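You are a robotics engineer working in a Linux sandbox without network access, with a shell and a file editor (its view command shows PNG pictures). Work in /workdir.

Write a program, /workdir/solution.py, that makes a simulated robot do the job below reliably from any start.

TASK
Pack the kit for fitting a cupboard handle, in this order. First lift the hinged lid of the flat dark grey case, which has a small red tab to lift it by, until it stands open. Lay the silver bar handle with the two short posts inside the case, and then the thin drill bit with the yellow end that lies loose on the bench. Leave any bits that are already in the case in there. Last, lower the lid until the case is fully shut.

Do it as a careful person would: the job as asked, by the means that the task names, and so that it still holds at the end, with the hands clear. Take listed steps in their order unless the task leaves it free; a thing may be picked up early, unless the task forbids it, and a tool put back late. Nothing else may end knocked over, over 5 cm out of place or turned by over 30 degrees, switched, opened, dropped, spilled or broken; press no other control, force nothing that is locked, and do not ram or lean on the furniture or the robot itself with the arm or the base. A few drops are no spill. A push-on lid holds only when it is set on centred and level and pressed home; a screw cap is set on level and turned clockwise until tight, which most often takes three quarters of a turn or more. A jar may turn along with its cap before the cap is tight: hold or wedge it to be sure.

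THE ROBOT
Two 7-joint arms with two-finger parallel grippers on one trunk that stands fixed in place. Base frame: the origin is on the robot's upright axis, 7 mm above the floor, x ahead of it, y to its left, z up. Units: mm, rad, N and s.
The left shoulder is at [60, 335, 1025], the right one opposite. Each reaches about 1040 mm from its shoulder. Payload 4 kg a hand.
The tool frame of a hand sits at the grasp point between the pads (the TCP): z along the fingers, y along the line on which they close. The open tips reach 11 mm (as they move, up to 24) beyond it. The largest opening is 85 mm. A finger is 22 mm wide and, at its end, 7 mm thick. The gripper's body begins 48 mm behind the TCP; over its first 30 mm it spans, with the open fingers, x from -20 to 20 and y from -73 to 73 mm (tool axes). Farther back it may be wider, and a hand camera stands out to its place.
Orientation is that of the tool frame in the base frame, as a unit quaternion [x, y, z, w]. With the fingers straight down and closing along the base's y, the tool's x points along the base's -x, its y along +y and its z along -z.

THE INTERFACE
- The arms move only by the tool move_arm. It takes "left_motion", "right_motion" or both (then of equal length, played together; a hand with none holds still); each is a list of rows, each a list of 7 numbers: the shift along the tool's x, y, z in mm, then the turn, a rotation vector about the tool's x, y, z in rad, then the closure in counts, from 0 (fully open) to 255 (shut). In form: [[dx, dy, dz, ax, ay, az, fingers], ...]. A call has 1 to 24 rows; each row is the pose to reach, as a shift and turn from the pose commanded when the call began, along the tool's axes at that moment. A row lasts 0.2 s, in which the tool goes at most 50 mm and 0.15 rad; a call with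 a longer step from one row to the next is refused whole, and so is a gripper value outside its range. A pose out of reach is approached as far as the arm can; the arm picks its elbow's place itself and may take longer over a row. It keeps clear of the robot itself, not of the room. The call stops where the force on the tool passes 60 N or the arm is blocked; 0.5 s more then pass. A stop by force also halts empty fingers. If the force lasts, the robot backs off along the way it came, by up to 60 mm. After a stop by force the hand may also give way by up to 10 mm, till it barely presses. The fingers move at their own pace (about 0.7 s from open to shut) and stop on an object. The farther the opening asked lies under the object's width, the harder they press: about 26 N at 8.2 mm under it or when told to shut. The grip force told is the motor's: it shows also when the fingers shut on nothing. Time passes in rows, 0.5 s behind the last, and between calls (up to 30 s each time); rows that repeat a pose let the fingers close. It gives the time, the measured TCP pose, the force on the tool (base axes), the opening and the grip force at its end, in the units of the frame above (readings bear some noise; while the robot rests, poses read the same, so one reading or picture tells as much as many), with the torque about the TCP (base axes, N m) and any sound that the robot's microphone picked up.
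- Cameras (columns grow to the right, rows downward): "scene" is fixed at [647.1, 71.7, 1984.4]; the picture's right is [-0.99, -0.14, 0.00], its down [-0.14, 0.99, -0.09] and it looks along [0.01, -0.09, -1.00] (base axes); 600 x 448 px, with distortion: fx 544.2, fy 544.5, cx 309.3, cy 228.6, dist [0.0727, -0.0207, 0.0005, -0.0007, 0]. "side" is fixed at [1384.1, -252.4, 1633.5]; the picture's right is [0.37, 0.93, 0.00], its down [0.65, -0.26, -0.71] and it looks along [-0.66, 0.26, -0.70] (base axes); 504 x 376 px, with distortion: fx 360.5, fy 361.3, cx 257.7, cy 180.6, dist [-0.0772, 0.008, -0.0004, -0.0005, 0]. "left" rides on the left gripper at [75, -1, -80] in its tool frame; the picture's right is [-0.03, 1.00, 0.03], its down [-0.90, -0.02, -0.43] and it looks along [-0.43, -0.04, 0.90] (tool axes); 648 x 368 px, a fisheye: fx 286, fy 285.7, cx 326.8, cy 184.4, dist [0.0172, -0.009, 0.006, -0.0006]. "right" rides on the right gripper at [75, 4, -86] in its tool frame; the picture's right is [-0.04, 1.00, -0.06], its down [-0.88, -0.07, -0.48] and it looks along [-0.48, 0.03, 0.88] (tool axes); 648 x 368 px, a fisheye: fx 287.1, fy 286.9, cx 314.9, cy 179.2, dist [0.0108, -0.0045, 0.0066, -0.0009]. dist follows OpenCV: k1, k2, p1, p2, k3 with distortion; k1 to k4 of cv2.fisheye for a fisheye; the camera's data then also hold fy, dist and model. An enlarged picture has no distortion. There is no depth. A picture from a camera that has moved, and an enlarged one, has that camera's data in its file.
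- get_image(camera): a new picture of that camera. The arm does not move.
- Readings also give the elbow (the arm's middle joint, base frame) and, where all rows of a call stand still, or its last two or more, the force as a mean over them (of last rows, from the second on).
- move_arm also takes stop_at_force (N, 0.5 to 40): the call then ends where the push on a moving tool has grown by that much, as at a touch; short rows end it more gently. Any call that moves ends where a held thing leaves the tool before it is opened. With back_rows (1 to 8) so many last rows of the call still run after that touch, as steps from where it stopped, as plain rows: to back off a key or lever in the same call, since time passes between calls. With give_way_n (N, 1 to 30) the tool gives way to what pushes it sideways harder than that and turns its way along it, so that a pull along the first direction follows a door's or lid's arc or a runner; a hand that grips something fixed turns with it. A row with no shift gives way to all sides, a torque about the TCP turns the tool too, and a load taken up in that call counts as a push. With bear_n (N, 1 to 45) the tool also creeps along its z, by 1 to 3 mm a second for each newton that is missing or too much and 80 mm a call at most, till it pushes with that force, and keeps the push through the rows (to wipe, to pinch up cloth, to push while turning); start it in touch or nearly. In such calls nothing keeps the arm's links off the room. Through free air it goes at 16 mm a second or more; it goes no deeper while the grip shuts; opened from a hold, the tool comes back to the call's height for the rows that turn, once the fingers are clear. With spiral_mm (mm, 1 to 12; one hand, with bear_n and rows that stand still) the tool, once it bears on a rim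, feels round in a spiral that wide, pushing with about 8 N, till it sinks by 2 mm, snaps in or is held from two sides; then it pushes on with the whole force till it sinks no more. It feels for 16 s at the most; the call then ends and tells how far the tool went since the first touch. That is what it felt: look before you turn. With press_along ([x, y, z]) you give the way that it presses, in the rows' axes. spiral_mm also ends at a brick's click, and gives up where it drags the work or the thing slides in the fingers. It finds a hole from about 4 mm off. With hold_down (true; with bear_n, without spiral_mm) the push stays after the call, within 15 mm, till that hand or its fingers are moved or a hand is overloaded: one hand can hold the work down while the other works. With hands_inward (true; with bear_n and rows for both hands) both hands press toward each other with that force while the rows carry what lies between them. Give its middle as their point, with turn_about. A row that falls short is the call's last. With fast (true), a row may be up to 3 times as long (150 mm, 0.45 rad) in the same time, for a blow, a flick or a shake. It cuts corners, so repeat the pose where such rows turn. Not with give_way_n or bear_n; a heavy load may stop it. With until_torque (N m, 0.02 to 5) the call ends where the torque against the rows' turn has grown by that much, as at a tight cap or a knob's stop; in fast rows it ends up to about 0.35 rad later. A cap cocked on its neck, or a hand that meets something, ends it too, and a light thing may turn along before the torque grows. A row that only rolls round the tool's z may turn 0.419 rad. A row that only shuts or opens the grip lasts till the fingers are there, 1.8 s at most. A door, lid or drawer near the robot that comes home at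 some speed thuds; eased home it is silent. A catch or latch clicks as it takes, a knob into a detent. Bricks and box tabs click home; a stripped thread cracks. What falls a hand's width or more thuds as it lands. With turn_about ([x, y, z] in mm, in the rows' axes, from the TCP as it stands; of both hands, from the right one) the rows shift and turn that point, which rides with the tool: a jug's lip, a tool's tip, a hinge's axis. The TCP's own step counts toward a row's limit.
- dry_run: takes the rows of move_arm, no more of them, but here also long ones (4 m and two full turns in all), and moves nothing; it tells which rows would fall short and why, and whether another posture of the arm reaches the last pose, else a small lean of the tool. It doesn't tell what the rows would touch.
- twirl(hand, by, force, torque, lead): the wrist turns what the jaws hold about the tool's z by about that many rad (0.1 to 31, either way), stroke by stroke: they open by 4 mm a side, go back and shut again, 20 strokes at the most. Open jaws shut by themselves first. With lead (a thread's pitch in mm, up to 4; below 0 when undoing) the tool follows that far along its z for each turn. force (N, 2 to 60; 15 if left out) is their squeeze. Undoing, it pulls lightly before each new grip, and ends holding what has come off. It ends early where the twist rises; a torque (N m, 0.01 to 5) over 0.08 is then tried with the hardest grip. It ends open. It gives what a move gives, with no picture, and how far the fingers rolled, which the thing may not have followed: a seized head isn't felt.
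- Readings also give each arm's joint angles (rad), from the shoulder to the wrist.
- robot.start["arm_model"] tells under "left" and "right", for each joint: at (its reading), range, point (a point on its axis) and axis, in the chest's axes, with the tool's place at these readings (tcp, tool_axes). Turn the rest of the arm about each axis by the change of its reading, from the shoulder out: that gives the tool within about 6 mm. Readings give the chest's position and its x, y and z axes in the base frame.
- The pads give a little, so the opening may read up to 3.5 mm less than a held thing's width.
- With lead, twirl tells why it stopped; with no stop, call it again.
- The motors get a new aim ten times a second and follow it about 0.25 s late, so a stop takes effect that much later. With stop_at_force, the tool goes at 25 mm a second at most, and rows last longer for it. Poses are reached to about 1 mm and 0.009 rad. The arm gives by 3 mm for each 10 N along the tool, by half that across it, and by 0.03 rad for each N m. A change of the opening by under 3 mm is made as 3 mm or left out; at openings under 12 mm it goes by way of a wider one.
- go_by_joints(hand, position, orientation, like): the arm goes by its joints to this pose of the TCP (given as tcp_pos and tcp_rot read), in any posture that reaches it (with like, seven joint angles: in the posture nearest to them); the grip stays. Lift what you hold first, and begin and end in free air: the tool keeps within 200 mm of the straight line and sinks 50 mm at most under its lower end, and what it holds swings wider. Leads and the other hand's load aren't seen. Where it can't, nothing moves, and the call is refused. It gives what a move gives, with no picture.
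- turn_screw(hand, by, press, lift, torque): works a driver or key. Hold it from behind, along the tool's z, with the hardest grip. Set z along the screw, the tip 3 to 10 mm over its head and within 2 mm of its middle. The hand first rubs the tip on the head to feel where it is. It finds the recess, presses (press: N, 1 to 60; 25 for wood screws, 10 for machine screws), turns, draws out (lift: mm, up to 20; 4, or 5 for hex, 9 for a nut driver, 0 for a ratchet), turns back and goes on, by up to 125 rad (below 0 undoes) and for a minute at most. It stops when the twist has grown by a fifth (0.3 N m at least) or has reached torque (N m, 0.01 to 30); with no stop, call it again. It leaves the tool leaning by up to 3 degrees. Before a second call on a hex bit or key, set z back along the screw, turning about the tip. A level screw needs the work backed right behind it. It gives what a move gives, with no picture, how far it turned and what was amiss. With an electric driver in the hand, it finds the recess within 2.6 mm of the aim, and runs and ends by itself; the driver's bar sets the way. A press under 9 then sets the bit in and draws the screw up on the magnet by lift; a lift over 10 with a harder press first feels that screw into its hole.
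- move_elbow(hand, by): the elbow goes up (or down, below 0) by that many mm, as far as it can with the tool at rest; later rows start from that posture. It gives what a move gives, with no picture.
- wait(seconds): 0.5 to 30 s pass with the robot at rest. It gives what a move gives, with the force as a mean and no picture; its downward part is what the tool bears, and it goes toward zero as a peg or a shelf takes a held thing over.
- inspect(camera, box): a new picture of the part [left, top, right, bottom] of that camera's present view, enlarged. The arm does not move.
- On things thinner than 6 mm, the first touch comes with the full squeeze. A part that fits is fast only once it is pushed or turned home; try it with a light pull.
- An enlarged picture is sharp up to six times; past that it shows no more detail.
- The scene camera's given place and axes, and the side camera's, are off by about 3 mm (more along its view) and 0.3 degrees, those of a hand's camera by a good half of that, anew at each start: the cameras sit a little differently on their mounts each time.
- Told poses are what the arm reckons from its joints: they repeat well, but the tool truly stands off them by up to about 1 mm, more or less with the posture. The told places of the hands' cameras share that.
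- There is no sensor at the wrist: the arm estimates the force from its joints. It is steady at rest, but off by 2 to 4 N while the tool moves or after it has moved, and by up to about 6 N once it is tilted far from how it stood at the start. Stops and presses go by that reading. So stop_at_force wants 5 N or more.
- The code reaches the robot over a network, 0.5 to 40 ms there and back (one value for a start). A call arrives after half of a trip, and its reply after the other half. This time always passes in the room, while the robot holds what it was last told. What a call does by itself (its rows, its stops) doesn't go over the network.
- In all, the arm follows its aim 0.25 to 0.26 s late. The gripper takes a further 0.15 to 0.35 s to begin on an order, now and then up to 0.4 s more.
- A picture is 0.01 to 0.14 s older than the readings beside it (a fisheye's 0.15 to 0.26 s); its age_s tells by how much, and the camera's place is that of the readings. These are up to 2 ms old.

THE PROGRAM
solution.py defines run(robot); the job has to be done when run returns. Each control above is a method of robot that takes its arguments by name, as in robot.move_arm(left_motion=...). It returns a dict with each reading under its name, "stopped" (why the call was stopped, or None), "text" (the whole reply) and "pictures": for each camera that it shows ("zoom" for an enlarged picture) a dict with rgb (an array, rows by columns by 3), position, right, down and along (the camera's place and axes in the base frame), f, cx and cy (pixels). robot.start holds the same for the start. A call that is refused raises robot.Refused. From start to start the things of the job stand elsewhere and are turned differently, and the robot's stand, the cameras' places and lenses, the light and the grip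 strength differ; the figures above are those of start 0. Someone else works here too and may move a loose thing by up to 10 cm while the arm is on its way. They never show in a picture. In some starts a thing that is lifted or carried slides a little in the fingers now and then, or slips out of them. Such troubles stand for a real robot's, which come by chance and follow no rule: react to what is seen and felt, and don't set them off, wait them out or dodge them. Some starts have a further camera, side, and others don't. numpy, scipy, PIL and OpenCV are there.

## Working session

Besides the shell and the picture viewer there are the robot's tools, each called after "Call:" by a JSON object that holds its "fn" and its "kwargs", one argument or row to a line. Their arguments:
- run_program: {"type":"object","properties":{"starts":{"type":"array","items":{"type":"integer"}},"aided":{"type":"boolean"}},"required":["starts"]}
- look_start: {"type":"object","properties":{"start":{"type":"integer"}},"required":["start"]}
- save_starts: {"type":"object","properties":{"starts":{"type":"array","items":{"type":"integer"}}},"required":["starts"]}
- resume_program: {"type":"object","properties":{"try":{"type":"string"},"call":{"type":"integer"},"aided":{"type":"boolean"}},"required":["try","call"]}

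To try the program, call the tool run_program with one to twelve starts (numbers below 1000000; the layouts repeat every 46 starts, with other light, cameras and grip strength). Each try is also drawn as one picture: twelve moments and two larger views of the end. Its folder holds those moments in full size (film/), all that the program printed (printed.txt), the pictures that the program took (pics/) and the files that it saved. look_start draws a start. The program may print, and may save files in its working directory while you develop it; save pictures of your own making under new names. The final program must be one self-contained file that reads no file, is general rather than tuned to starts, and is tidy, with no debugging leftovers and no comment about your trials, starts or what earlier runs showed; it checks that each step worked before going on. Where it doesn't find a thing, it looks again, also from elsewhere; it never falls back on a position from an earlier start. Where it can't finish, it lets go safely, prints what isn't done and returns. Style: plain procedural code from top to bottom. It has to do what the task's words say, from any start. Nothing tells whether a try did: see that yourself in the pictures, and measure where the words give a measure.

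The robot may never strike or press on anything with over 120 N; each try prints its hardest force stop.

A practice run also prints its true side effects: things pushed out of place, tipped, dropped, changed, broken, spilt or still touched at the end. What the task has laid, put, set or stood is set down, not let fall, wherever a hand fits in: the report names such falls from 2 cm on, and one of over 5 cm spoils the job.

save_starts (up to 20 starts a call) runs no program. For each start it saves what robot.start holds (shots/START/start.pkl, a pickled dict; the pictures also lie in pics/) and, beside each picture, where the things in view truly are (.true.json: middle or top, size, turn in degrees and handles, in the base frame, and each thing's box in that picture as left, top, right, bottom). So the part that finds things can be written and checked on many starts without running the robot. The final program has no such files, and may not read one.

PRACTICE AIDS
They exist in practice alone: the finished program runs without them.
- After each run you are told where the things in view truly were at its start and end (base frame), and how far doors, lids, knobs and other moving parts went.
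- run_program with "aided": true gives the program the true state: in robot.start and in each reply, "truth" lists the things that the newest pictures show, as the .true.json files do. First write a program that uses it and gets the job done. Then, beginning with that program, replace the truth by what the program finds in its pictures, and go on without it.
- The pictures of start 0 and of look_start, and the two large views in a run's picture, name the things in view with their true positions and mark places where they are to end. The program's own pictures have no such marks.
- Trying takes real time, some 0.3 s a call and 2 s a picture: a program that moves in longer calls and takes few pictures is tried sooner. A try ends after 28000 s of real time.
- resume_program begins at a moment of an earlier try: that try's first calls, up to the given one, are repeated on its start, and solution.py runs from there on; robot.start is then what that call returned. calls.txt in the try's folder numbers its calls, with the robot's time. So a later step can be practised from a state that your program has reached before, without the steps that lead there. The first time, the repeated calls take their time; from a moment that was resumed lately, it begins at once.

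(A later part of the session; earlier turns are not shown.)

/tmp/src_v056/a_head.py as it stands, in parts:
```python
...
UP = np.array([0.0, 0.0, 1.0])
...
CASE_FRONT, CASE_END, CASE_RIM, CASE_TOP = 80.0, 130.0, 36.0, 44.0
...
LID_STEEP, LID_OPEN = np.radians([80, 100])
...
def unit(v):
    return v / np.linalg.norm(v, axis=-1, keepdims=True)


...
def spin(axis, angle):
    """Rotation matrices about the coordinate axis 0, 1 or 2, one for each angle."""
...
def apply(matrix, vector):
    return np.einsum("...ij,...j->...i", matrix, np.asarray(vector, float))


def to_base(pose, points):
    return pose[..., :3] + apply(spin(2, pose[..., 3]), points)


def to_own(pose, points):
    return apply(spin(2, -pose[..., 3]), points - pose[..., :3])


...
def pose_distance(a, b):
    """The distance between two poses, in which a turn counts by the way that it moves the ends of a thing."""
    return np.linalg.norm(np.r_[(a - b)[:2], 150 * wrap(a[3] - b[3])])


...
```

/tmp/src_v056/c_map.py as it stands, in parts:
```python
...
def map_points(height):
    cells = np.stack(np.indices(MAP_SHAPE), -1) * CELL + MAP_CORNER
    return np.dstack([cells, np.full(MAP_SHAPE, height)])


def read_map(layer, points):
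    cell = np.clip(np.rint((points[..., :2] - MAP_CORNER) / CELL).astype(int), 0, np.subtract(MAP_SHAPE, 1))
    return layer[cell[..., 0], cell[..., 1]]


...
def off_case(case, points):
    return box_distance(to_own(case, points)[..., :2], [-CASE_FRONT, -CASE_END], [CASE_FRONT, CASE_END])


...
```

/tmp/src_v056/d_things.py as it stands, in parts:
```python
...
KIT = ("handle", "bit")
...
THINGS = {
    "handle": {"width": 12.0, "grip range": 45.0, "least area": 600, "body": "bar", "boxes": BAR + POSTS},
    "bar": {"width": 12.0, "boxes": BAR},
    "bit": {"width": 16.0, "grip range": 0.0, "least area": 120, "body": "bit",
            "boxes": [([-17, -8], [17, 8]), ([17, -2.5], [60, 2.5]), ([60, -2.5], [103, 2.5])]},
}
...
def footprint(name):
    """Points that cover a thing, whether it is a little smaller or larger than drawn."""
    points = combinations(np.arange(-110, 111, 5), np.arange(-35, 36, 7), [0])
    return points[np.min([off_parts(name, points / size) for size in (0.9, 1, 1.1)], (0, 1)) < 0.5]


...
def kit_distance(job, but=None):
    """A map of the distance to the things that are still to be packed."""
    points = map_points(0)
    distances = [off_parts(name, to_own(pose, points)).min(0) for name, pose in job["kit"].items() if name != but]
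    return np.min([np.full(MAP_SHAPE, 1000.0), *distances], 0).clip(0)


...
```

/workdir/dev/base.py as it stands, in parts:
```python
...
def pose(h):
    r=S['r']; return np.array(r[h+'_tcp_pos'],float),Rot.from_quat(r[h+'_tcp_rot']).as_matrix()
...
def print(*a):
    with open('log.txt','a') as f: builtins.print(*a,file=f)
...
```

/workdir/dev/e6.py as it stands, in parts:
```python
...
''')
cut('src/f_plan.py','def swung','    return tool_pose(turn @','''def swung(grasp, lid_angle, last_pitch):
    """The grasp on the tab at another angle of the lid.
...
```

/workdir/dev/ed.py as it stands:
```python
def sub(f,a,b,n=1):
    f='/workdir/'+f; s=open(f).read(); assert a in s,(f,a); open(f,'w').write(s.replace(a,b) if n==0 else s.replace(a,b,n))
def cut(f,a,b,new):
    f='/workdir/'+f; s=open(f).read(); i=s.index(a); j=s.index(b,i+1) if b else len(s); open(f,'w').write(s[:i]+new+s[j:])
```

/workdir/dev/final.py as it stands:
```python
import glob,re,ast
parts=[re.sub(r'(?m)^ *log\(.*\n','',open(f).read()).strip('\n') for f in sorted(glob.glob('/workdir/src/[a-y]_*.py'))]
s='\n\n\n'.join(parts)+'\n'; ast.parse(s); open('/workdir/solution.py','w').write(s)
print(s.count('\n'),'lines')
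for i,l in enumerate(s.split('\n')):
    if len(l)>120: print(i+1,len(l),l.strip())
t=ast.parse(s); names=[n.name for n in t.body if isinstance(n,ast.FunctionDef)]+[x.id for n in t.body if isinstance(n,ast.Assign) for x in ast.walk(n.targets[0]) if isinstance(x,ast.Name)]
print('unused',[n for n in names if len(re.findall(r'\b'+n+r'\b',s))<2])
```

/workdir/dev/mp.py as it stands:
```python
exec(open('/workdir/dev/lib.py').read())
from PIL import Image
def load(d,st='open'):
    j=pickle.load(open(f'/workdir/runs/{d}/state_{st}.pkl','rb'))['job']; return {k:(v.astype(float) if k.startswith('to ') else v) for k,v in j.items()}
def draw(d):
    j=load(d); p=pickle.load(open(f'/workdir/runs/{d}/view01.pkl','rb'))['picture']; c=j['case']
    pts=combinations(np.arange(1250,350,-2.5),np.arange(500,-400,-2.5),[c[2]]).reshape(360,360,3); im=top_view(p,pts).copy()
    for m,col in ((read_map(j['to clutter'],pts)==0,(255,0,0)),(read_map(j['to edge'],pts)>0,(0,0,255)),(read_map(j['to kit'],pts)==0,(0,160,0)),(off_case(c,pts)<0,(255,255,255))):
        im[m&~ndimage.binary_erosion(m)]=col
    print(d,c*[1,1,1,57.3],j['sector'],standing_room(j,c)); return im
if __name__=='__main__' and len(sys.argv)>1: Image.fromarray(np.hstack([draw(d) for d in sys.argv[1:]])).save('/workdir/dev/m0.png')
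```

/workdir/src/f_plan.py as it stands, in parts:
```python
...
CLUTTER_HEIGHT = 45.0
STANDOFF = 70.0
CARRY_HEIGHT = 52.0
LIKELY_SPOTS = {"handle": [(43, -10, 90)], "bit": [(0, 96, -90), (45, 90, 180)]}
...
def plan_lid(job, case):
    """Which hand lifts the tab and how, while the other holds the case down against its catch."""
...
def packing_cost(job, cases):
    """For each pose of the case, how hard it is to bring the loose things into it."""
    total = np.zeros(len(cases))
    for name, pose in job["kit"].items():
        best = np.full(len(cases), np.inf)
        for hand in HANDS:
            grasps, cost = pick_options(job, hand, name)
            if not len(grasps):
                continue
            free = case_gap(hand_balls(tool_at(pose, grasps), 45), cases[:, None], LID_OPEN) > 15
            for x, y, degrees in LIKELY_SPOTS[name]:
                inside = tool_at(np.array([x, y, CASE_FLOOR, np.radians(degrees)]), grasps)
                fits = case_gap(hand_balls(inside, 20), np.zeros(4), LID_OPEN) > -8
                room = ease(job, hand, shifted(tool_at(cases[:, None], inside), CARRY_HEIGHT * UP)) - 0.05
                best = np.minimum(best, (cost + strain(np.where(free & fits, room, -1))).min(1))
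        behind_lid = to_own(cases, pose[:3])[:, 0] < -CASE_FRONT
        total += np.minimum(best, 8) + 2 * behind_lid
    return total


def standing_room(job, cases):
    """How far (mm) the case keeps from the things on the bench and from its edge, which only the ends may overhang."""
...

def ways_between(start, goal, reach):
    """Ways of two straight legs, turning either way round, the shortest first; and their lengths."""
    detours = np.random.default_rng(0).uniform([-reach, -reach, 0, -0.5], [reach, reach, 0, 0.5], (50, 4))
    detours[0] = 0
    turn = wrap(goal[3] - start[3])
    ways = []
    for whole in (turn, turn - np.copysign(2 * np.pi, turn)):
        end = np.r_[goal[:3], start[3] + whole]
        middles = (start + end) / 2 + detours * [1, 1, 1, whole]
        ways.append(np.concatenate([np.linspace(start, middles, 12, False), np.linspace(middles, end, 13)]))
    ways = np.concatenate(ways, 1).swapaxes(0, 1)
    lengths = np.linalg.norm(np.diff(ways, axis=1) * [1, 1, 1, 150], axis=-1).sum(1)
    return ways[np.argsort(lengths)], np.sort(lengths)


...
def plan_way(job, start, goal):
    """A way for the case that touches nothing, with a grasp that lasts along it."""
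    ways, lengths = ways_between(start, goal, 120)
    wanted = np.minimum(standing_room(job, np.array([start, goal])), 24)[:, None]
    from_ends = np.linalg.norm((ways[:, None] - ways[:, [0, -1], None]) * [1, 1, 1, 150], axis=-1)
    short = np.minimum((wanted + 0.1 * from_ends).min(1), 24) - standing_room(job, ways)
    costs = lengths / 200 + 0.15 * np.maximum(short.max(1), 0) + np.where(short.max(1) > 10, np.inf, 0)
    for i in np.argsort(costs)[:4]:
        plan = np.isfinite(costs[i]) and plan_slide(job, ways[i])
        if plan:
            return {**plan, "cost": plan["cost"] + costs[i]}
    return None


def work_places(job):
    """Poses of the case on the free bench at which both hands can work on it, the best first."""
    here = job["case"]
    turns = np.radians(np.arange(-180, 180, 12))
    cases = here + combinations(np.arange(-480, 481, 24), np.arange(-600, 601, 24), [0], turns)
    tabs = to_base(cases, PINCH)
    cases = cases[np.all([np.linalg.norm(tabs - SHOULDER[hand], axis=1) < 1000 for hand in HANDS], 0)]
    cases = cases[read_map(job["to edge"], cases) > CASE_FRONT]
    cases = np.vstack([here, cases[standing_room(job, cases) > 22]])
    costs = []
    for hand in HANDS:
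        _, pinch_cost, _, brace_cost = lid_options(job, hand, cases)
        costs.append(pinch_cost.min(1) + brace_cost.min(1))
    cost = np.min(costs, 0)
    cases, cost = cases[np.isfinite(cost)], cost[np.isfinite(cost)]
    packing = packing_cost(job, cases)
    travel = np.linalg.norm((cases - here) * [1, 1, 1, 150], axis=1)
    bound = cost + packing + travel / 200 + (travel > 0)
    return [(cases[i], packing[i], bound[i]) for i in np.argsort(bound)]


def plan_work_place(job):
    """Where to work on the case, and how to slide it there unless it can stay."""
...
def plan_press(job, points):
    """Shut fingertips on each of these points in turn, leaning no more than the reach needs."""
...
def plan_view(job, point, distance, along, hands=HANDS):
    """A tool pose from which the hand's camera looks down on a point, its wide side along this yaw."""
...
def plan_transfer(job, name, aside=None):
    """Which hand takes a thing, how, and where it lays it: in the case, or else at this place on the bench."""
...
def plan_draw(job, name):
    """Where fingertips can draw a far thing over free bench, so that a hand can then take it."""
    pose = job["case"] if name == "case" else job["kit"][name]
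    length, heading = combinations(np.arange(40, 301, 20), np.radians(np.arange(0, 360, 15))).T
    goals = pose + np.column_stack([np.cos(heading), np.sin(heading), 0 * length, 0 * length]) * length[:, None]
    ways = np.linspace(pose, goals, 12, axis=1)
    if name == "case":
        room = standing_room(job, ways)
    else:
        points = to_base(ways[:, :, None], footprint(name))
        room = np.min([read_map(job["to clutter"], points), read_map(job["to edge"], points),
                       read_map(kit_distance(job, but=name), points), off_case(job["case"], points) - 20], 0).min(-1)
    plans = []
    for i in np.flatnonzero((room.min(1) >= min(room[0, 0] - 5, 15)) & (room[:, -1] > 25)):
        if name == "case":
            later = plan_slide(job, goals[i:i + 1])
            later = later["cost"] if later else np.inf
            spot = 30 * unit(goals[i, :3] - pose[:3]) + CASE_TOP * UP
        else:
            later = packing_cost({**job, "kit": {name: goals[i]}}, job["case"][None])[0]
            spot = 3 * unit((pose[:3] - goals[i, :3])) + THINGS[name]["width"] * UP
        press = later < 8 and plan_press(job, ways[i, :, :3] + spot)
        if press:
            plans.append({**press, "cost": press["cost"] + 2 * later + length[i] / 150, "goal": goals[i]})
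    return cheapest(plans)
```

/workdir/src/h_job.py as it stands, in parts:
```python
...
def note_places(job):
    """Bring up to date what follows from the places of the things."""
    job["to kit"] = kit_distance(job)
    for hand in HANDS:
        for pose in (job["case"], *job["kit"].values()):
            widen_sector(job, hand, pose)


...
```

```bash
cd /workdir/dev; cp -r ../src /tmp/src_v057; python3 - <<'E'
from ed import *
F='src/f_plan.py'
cut(F,'    short = np.minimum((wanted + 0.1','    for i in np.argsort(costs)[:4]','''    wanted, room = np.minimum((at_ends + 0.1 * from_ends).min(1), GOOD_ROOM), standing_room(job, ways)
    short = np.maximum(wanted - room, 0).max(1)
    costs = np.where((room < wanted / 4).any(1), np.inf, lengths / 200 + 0.15 * short + 0.5 * np.maximum(short - 10, 0))
''')
sub(F,'    wanted = np.minimum(standing_room(job, np.array([start, goal])), 24)[:, None]\n','    at_ends = standing_room(job, np.array([start, goal]))[:, None]\n')
sub(F,'STANDOFF = 70.0\n','LEAST_ROOM, GOOD_ROOM = 9.0, 24.0\nSTANDOFF = 70.0\n')
sub(F,'cases[standing_room(job, cases) > 22]','cases[standing_room(job, cases) > LEAST_ROOM]')
sub(F,'''    packing = packing_cost(job, cases)
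    travel = np.linalg.norm((cases - here) * [1, 1, 1, 150], axis=1)
''','''    travel = np.linalg.norm((cases - here) * [1, 1, 1, 150], axis=1)
    packing = packing_cost(job, cases) + (travel > 0) * tightness(standing_room(job, cases))
''')
sub(F,'''def ways_between(''','''def tightness(room):
    """The cost of coming nearer to other things than is comfortable."""
    return 0.4 * np.maximum(GOOD_ROOM - room, 0)


def ways_between(''')
sub(F,'(room.min(1) >= min(room[0, 0] - 5, 15)) & (room[:, -1] > 25)','(room.min(1) >= min(room[0, 0] - 5, LEAST_ROOM)) & (room[:, -1] > LEAST_ROOM)')
sub(F,'''            plans.append({**press, "cost": press["cost"] + 2 * later + length[i] / 150, "goal": goals[i]})
''','''            cost = press["cost"] + 2 * later + length[i] / 150 + tightness(room[i, -1]) + tightness(room[i].min()) / 2
            plans.append({**press, "cost": cost, "goal": goals[i]})
''')
E
cd ..; python3 dev/final.py; cat > dev/sy.py <<'E'
# sy.py first step count mode : plan-only simulation on real (mode 0) or perturbed (mode 1) layouts
import sys,os; A=[int(a) for a in sys.argv[1:]]; sys.argv=sys.argv[:1]; os.environ['OMP_NUM_THREADS']=os.environ['OPENBLAS_NUM_THREADS']='1'
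exec(open('/workdir/dev/mp.py').read())
DS={int(d.split('start')[1])%46:d.split('/')[-1] for d in sorted(glob.glob('/workdir/runs/05[4-7]_*'))}
def make(n,mode):
    job=load(DS[n%46]); r=np.random.default_rng(n)
    if mode:
        c=job['case']; T=np.r_[r.uniform(-30,30),r.uniform(-50,50),r.uniform(-10,10),r.uniform(-.06,.06)]
        for k in ('to clutter','to edge'): job[k]=read_map(job[k],to_own(T,map_points(0)))
        mv=lambda p:np.r_[to_base(T,p[:3]),p[3]+T[3]]
        job['case']=mv(c); job['kit']={k:mv(p) for k,p in job['kit'].items()}; note_places(job)
        for _ in range(20):
            c=job['case']+[0,0,0,r.uniform(-.5,.5)]
            if standing_room(job,c)>30: job['case']=c; break
        for k in KIT:
            for _ in range(20):
                p=job['kit'][k]+[*r.uniform(-30,30,2),0,r.uniform(-3,3)]; f=to_base(p,footprint(k))
                if min(read_map(job['to clutter'],f).min(),read_map(job['to edge'],f).min(),read_map(kit_distance(job,but=k),f).min(),off_case(job['case'],f).min()-20)>25: job['kit'][k]=p; break
        note_places(job)
    return job
def sim(job):
    o=[]; home=job['case'].copy(); stops=[]
    for _ in range(6):
        p=plan_work_place(job)
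        if p:
            stops.append(job['case'].copy()); o.append('w%.1f'%p['cost'])
            if 'way' in p: job['case']=p['way'][-1].copy(); o.append('r%d/%d'%(standing_room(job,p['way']).min(),standing_room(job,job['case']))); note_places(job)
            if plan_lid(job,job['case']): break
            continue
        p=plan_draw(job,'case')
        if not p: return o+['FAIL nodraw']
        o.append('D%.1f'%p['cost']); job['case']=p['goal']; note_places(job)
    else: return o+['FAIL work']
    job['lid']=LID_OPEN
    if not plan_view(job,job['case'][:3],170,job['case'][3]+np.pi/2): o.append('FAIL view')
    for k in KIT:
        for _ in range(4):
            p=plan_transfer(job,k)
            if p: o.append('%s%.1f'%(k[0],p['cost'])); break
            p=plan_draw(job,k)
            if not p: o.append('FAIL '+k); break
            o.append('d'); job['kit'][k]=p['goal']; note_places(job)
        else: o.append('FAIL loop '+k)
        del job['kit'][k]; note_places(job)
    job['lid']=0.
    for s in stops[::-1]:
        if pose_distance(job['case'],s)>1 and not plan_way(job,job['case'],s): o.append('FAIL back')
        job['case']=s
    return o
CONT=load(DS[1],'handle')['contents']
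if A:
    for n in range(A[0],A[0]+A[1]*A[2],A[1]):
        job=make(n,A[3]); job['contents']=CONT; t=time.time(); print(n,*sim(job),'%.0fs'%(time.time()-t),flush=True)
E
(python3 dev/sy.py 0 2 23 0 > /tmp/sy0.txt 2>&1 & python3 dev/sy.py 1 2 23 0 > /tmp/sy1.txt 2>&1; wait); sort -n /tmp/sy0.txt /tmp/sy1.txt | sed -E 's/ [hb][0-9.-]+//g; s/ [0-9]+s$//' | tr '\n' ';'
```

```text
1658 lines
unused []
0 w16.5 r40/40 d;1 w5.0 r45/45;2 w6.9 r25/25;3 w13.3 r30/35 d;4 w4.9 r37/40;5 w5.7 r40/40;6 w7.6 r25/30;7 w6.0 r35/43;8 w4.9 r34/51;9 w12.2 r35/35 d;10 w5.4 r45/45;11 w14.2 r30/30 d;12 w13.8 r35/35 d;13 w5.6 r30/30;14 D1.5 w11.9 r45/45 d;15 w7.1 r25/25 d;16 w5.6 r45/45;17 w4.3 r40/40;18 w4.3 r44/44;19 w4.8 r25/25;20 w4.6 r25/33;21 w6.1 r25/25;22 w4.8 r29/29;23 w4.7 r35/35;24 w8.6 r35/35;25 w12.8 r29/49 d;26 w13.3 r25/25 d;27 D1.5 w4.5 r25/25;28 w15.2 r25/25 d;29 w4.6 r65/65;30 w8.1 r25/25;31 w6.7 r45/45;32 w5.4 r35/35;33 w5.2 r25/25;34 w8.3 r25/25;35 w5.4 r30/83;36 w5.7 r25/25;37 w6.9 r20/25;38 w8.1 r30/30;39 w4.3 r55/60;40 w6.6 r25/38;41 w5.2 r30/30;42 D1.5 w5.9 r30/30;43 D3.8 w17.4 r18/40 d;44 w5.0 r25/25;45 w6.4 r30/40;
```

```bash
cd /workdir; (timeout 570 python3 dev/sy.py 46 2 46 1 > /tmp/sy0.txt 2>&1 & timeout 570 python3 dev/sy.py 47 2 46 1 > /tmp/sy1.txt 2>&1; wait); cat /tmp/sy0.txt /tmp/sy1.txt | wc -l; grep -hE "FAIL|Error" /tmp/sy0.txt /tmp/sy1.txt | cut -c1-120
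```

```text
92
46 w19.9 r40/40 FAIL handle b3.4 7s
```

```bash
cd /workdir; (timeout 575 python3 dev/sy.py 138 2 200 1 > /tmp/sy0.txt 2>&1 & timeout 575 python3 dev/sy.py 139 2 200 1 > /tmp/sy1.txt 2>&1; wait); cat /tmp/sy0.txt /tmp/sy1.txt | wc -l; grep -hE "FAIL|Error" /tmp/sy0.txt /tmp/sy1.txt | awk '{print $1%46": "$0}' | cut -c1-120
```

```text
164
40: 270 D0.5 D0.3 D0.3 D0.3 D0.3 D0.3 FAIL work 27s
0: 276 w15.9 r30/30 FAIL handle b2.5 4s
43: 273 D2.7 w15.3 r23/25 FAIL handle b2.0 11s
```

```bash
cd /workdir; python3 - <<'E'
s=open('dev/sy.py').read()
s=s.replace("    if mode:\n","""    if mode==2:
        T=np.r_[r.normal(0,5,2),0,0]
        for k in ('to clutter','to edge'): job[k]=(read_map(job[k],to_own(T,map_points(0)))-r.uniform(0,10)).clip(0)
        dz=r.uniform(-10,10); job['case']+=[*r.normal(0,3,2),dz,r.normal(0,.01)]
        for k in KIT: job['kit'][k]+=[*r.normal(0,4,2),dz,r.normal(0,.02)]
        job['sector']={h:v-r.uniform(0,.05) for h,v in job['sector'].items()}; note_places(job)
    if mode==1:
""")
s=s.replace("job['case']=p['goal']; note_places(job)","job['case']=p['goal']+np.random.normal(0,1,4)*[6,6,0,.06]; note_places(job)")
open('dev/sy.py','w').write(s)
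E
(for l in 0 43 24; do timeout 190 python3 dev/sy.py $l 46 16 2; done > /tmp/sy2.txt 2>&1 & for l in 40 14 28 42; do timeout 140 python3 dev/sy.py $l 46 10 2; done > /tmp/sy3.txt 2>&1; wait); cat /tmp/sy2.txt /tmp/sy3.txt | wc -l; grep -hE "FAIL|Error" /tmp/sy2.txt /tmp/sy3.txt | awk '{print $1%46": "$0}' | cut -c1-120; awk '$1%46==43' /tmp/sy2.txt | sed -E 's/ [hb][0-9.-]+//g' | tr '\n' ';'
```

```text
88
43 D3.6 w15.9 r15/26 d 9s;89 D4.1 w16.9 r21/29 d 11s;135 D4.0 w16.2 r25/25 d 10s;181 D4.4 w18.1 r15/38 d 9s;227 D3.9 w15.7 r24/26 d 9s;273 D5.5 w19.2 r17/36 d 10s;319 D5.7 w18.8 r15/22 d 11s;365 D3.8 w17.4 r16/22 d 11s;411 D4.2 w17.6 r19/42 d 11s;457 D4.0 w17.5 r19/36 d 11s;503 D4.7 w18.2 r12/29 d 11s;549 D3.9 w16.8 r18/37 d 12s;595 D4.4 w17.0 r15/22 d 10s;641 D3.9 w15.6 r17/17 d 9s;687 D4.6 D3.6 w16.6 r14/24 d 17s;733 D4.6 w17.8 r16/33 d 11s;
```

```bash
cd /workdir/dev; python3 - <<'E'
from ed import *
F='src/f_plan.py'
sub(F,'''            spot = 30 * unit(goals[i, :3] - pose[:3]) + CASE_TOP * UP
''','''            spots = [30 * unit(goals[i, :3] - pose[:3]) + CASE_TOP * UP]
''')
sub(F,'''            spot = 3 * unit((pose[:3] - goals[i, :3])) + THINGS[name]["width"] * UP
        press = later < 8 and plan_press(job, ways[i, :, :3] + spot)
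''','''            middle = 3 * unit(pose[:3] - goals[i, :3]) + THINGS[name]["width"] * UP
            spots = middle + np.outer([0, -1, 1], apply(spin(2, pose[3]), [THINGS[name]["grip range"], 0, 0]))
        press = later < 8 and next(filter(None, (plan_press(job, ways[i, :, :3] + spot) for spot in spots)), None)
''')
sub(F,'''    """Where fingertips can draw a far thing over free bench, so that a hand can then take it."""
''','''    """Where fingertips can draw a far thing over free bench, by its middle or a nearer part, for a hand to take."""
''')
E
cd ..; python3 dev/final.py; for n in 46 276 273; do python3 dev/sy.py $n 1 1 1; done; python3 - <<'E'
import sys; sys.argv=sys.argv[:1]
exec(open('/workdir/dev/sy.py').read())
np.set_printoptions(precision=0)
job=make(270,1); print(job['case']*[1,1,1,57.3],job['sector'],{k:p*[1,1,1,57.3] for k,p in job['kit'].items()}); W=work_places(job); print(len(W),[(bool(plan_lid(job,c)),bool(plan_way(job,job['case'],c))) for c,_,_ in W[:8]])
print([len(work_places(make(n,0))) for n in (40,24,30,43,2,6)])
job=make(273,1); job['contents']=CONT; job['case']=plan_draw(job,'case')['goal']; job['case']=plan_work_place(job)['way'][-1]; print(job['case']*[1,1,1,57.3],{k:p*[1,1,1,57.3] for k,p in job['kit'].items()})
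f=to_base(job['kit']['handle'],footprint('handle')); print([read_map(m,f).min() for m in (job['to clutter'],job['to edge'],kit_distance(job,but='handle'))],off_case(job['case'],f).min())
E
```

```text
1659 lines
unused []
46 w19.9 r40/40 FAIL handle b3.4 6s
276 w15.9 r30/30 FAIL handle b2.5 4s
273 D2.7 w15.4 r20/25 d h6.8 b2.0 12s
[526. 848. 851.  47.] {'left': np.float64(0.8389256479577124), 'right': np.float64(-0.9016987007113753)} {'handle': array([571., 513., 851., 206.]), 'bit': array([324., 494., 851., 453.])}
22 [(False, False), (False, False), (False, True), (False, True), (False, False), (False, True), (False, False), (False, True)]
[191, 1070, 542, 155, 548, 660]
[593. 182. 846. 260.] {'handle': array([ 817., -124.,  846.,  262.]), 'bit': array([735.,  13., 846., 298.])}
[np.float64(150.375), np.float64(60.0), np.float64(28.978941799781833)] 163.00767465615206
```

```bash
cd /workdir; python3 - <<'E'
import sys; sys.argv=sys.argv[:1]
exec(open('/workdir/dev/sy.py').read())
np.set_printoptions(precision=0)
for n,m in ((0,0),(46,1),(276,1)):
    job=make(n,m); h=job['kit']['handle']; f=to_base(h,footprint('handle'))
    print(n,h*[1,1,1,57.3],[bool(plan_press(job,to_base(h,[[x,0,12]]))) for x in (-75,-45,0,45,75)],[int(read_map(m,f).min()) for m in (job['to clutter'],job['to edge'])])
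print([(x,bool(plan_press(job,np.array([[x,-300,855.]])))) for x in range(980,1030,10)])
E
```

```text
0 [ 978. -242.  843.   43.] [True, True, True, True, False] [123, 25]
46 [ 981. -262.  838.  138.] [False, True, True, True, True] [198, 30]
276 [ 996. -247.  839.  201.] [False, False, True, True, True] [132, 35]
[(980, True), (990, True), (1000, True), (1010, False), (1020, True)]
```

```bash
cd /workdir/dev; python3 - <<'E'
from ed import *
F='src/f_plan.py'
sub(F,'''job["case"][None])[0]
            middle''','''job["case"][None])[0]
            later += (later >= DRAWING_COST) * np.hypot(*goals[i, :2]) / 100
            middle''')
sub(F,'''        press = later < 8 and next(filter(None, (plan_press(job, ways[i, :, :3] + spot) for spot in spots)), None)
''','''        presses = (plan_press(job, ways[i, :, :3] + spot) for spot in spots)
        press = np.isfinite(later) and next(filter(None, presses), None)
''')
sub(F,'np.minimum(best, 8)','np.minimum(best, DRAWING_COST)')
sub(F,'STANDOFF = 70.0\n','DRAWING_COST = 8.0\nSTANDOFF = 70.0\n')
E
cd ..; python3 dev/final.py; for n in 46 276; do python3 dev/sy.py $n 1 1 1; done; (timeout 500 python3 dev/sy.py 600 2 200 1 > /tmp/sy0.txt 2>&1 & timeout 500 python3 dev/sy.py 601 2 200 1 > /tmp/sy1.txt 2>&1; wait); cat /tmp/sy0.txt /tmp/sy1.txt | wc -l; grep -hE "FAIL|Error" /tmp/sy0.txt /tmp/sy1.txt | awk '{print $1%46": "$0}' | cut -c1-120; grep -E "^see handle|n[0-9]+ t.*stop_at_force': 7" runs/057_start1040/log.txt | sed -n 3,9p | cut -c1-72
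```

```text
1662 lines
unused []
46 w19.9 r40/40 d d h4.6 b3.4 21s
276 w15.9 r30/30 d d d d FAIL loop handle b2.5 25s
136
27: 625 w7.2 r26/30 h3.7 b2.0 FAIL back 10s
see handle [(0.46, array([ 863.5, -102.4,  854.5,  311.8])), (0.22, arra
see handle [(0.93, array([ 866.8, -109.7,  854.5,  313.8])), (0.25, arra
  77 move r n9 t179 [ 867.3 -110.8  881.2] F [-0.9 -1.3  2.1] w 0.0 31.7
see handle [(0.69, array([856.3, -53.9, 854.5, 312.8])), (0.21, array([ 
see handle [(0.79, array([856.8, -51.4, 854.5, 310.5])), (0.22, array([7
  87 move r n9 t195 [856.7 -54.2 892.2] F [ 0.4 -0.9  0.8] w 0.0 23.3 q 
see handle [(0.98, array([812.3, -11.3, 854.5, 312.2])), (0.35, array([8
```

```bash
cd /workdir; python3 dev/final.py; wc -l solution.py; md5sum solution.py; cat dev/s2.sh
```

```text
1662 lines
unused []
1662 solution.py
a694e3ce67763482b4eac77c8dc04d77  solution.py
cd /workdir; python3 dev/sm.py runs/$1_* | sed -E 's/The handle and the bit.*/OK/; s/lid([0-9]*)\/None\((0\.[89]|1\.0)\)/L\1/g; s/\|(OPE|BAC) slideT//g; s/\|(HAN|BIT) scene/|/g; s/ fl-?[01]\.?[0-9]*//g' | cut -c1-300
```

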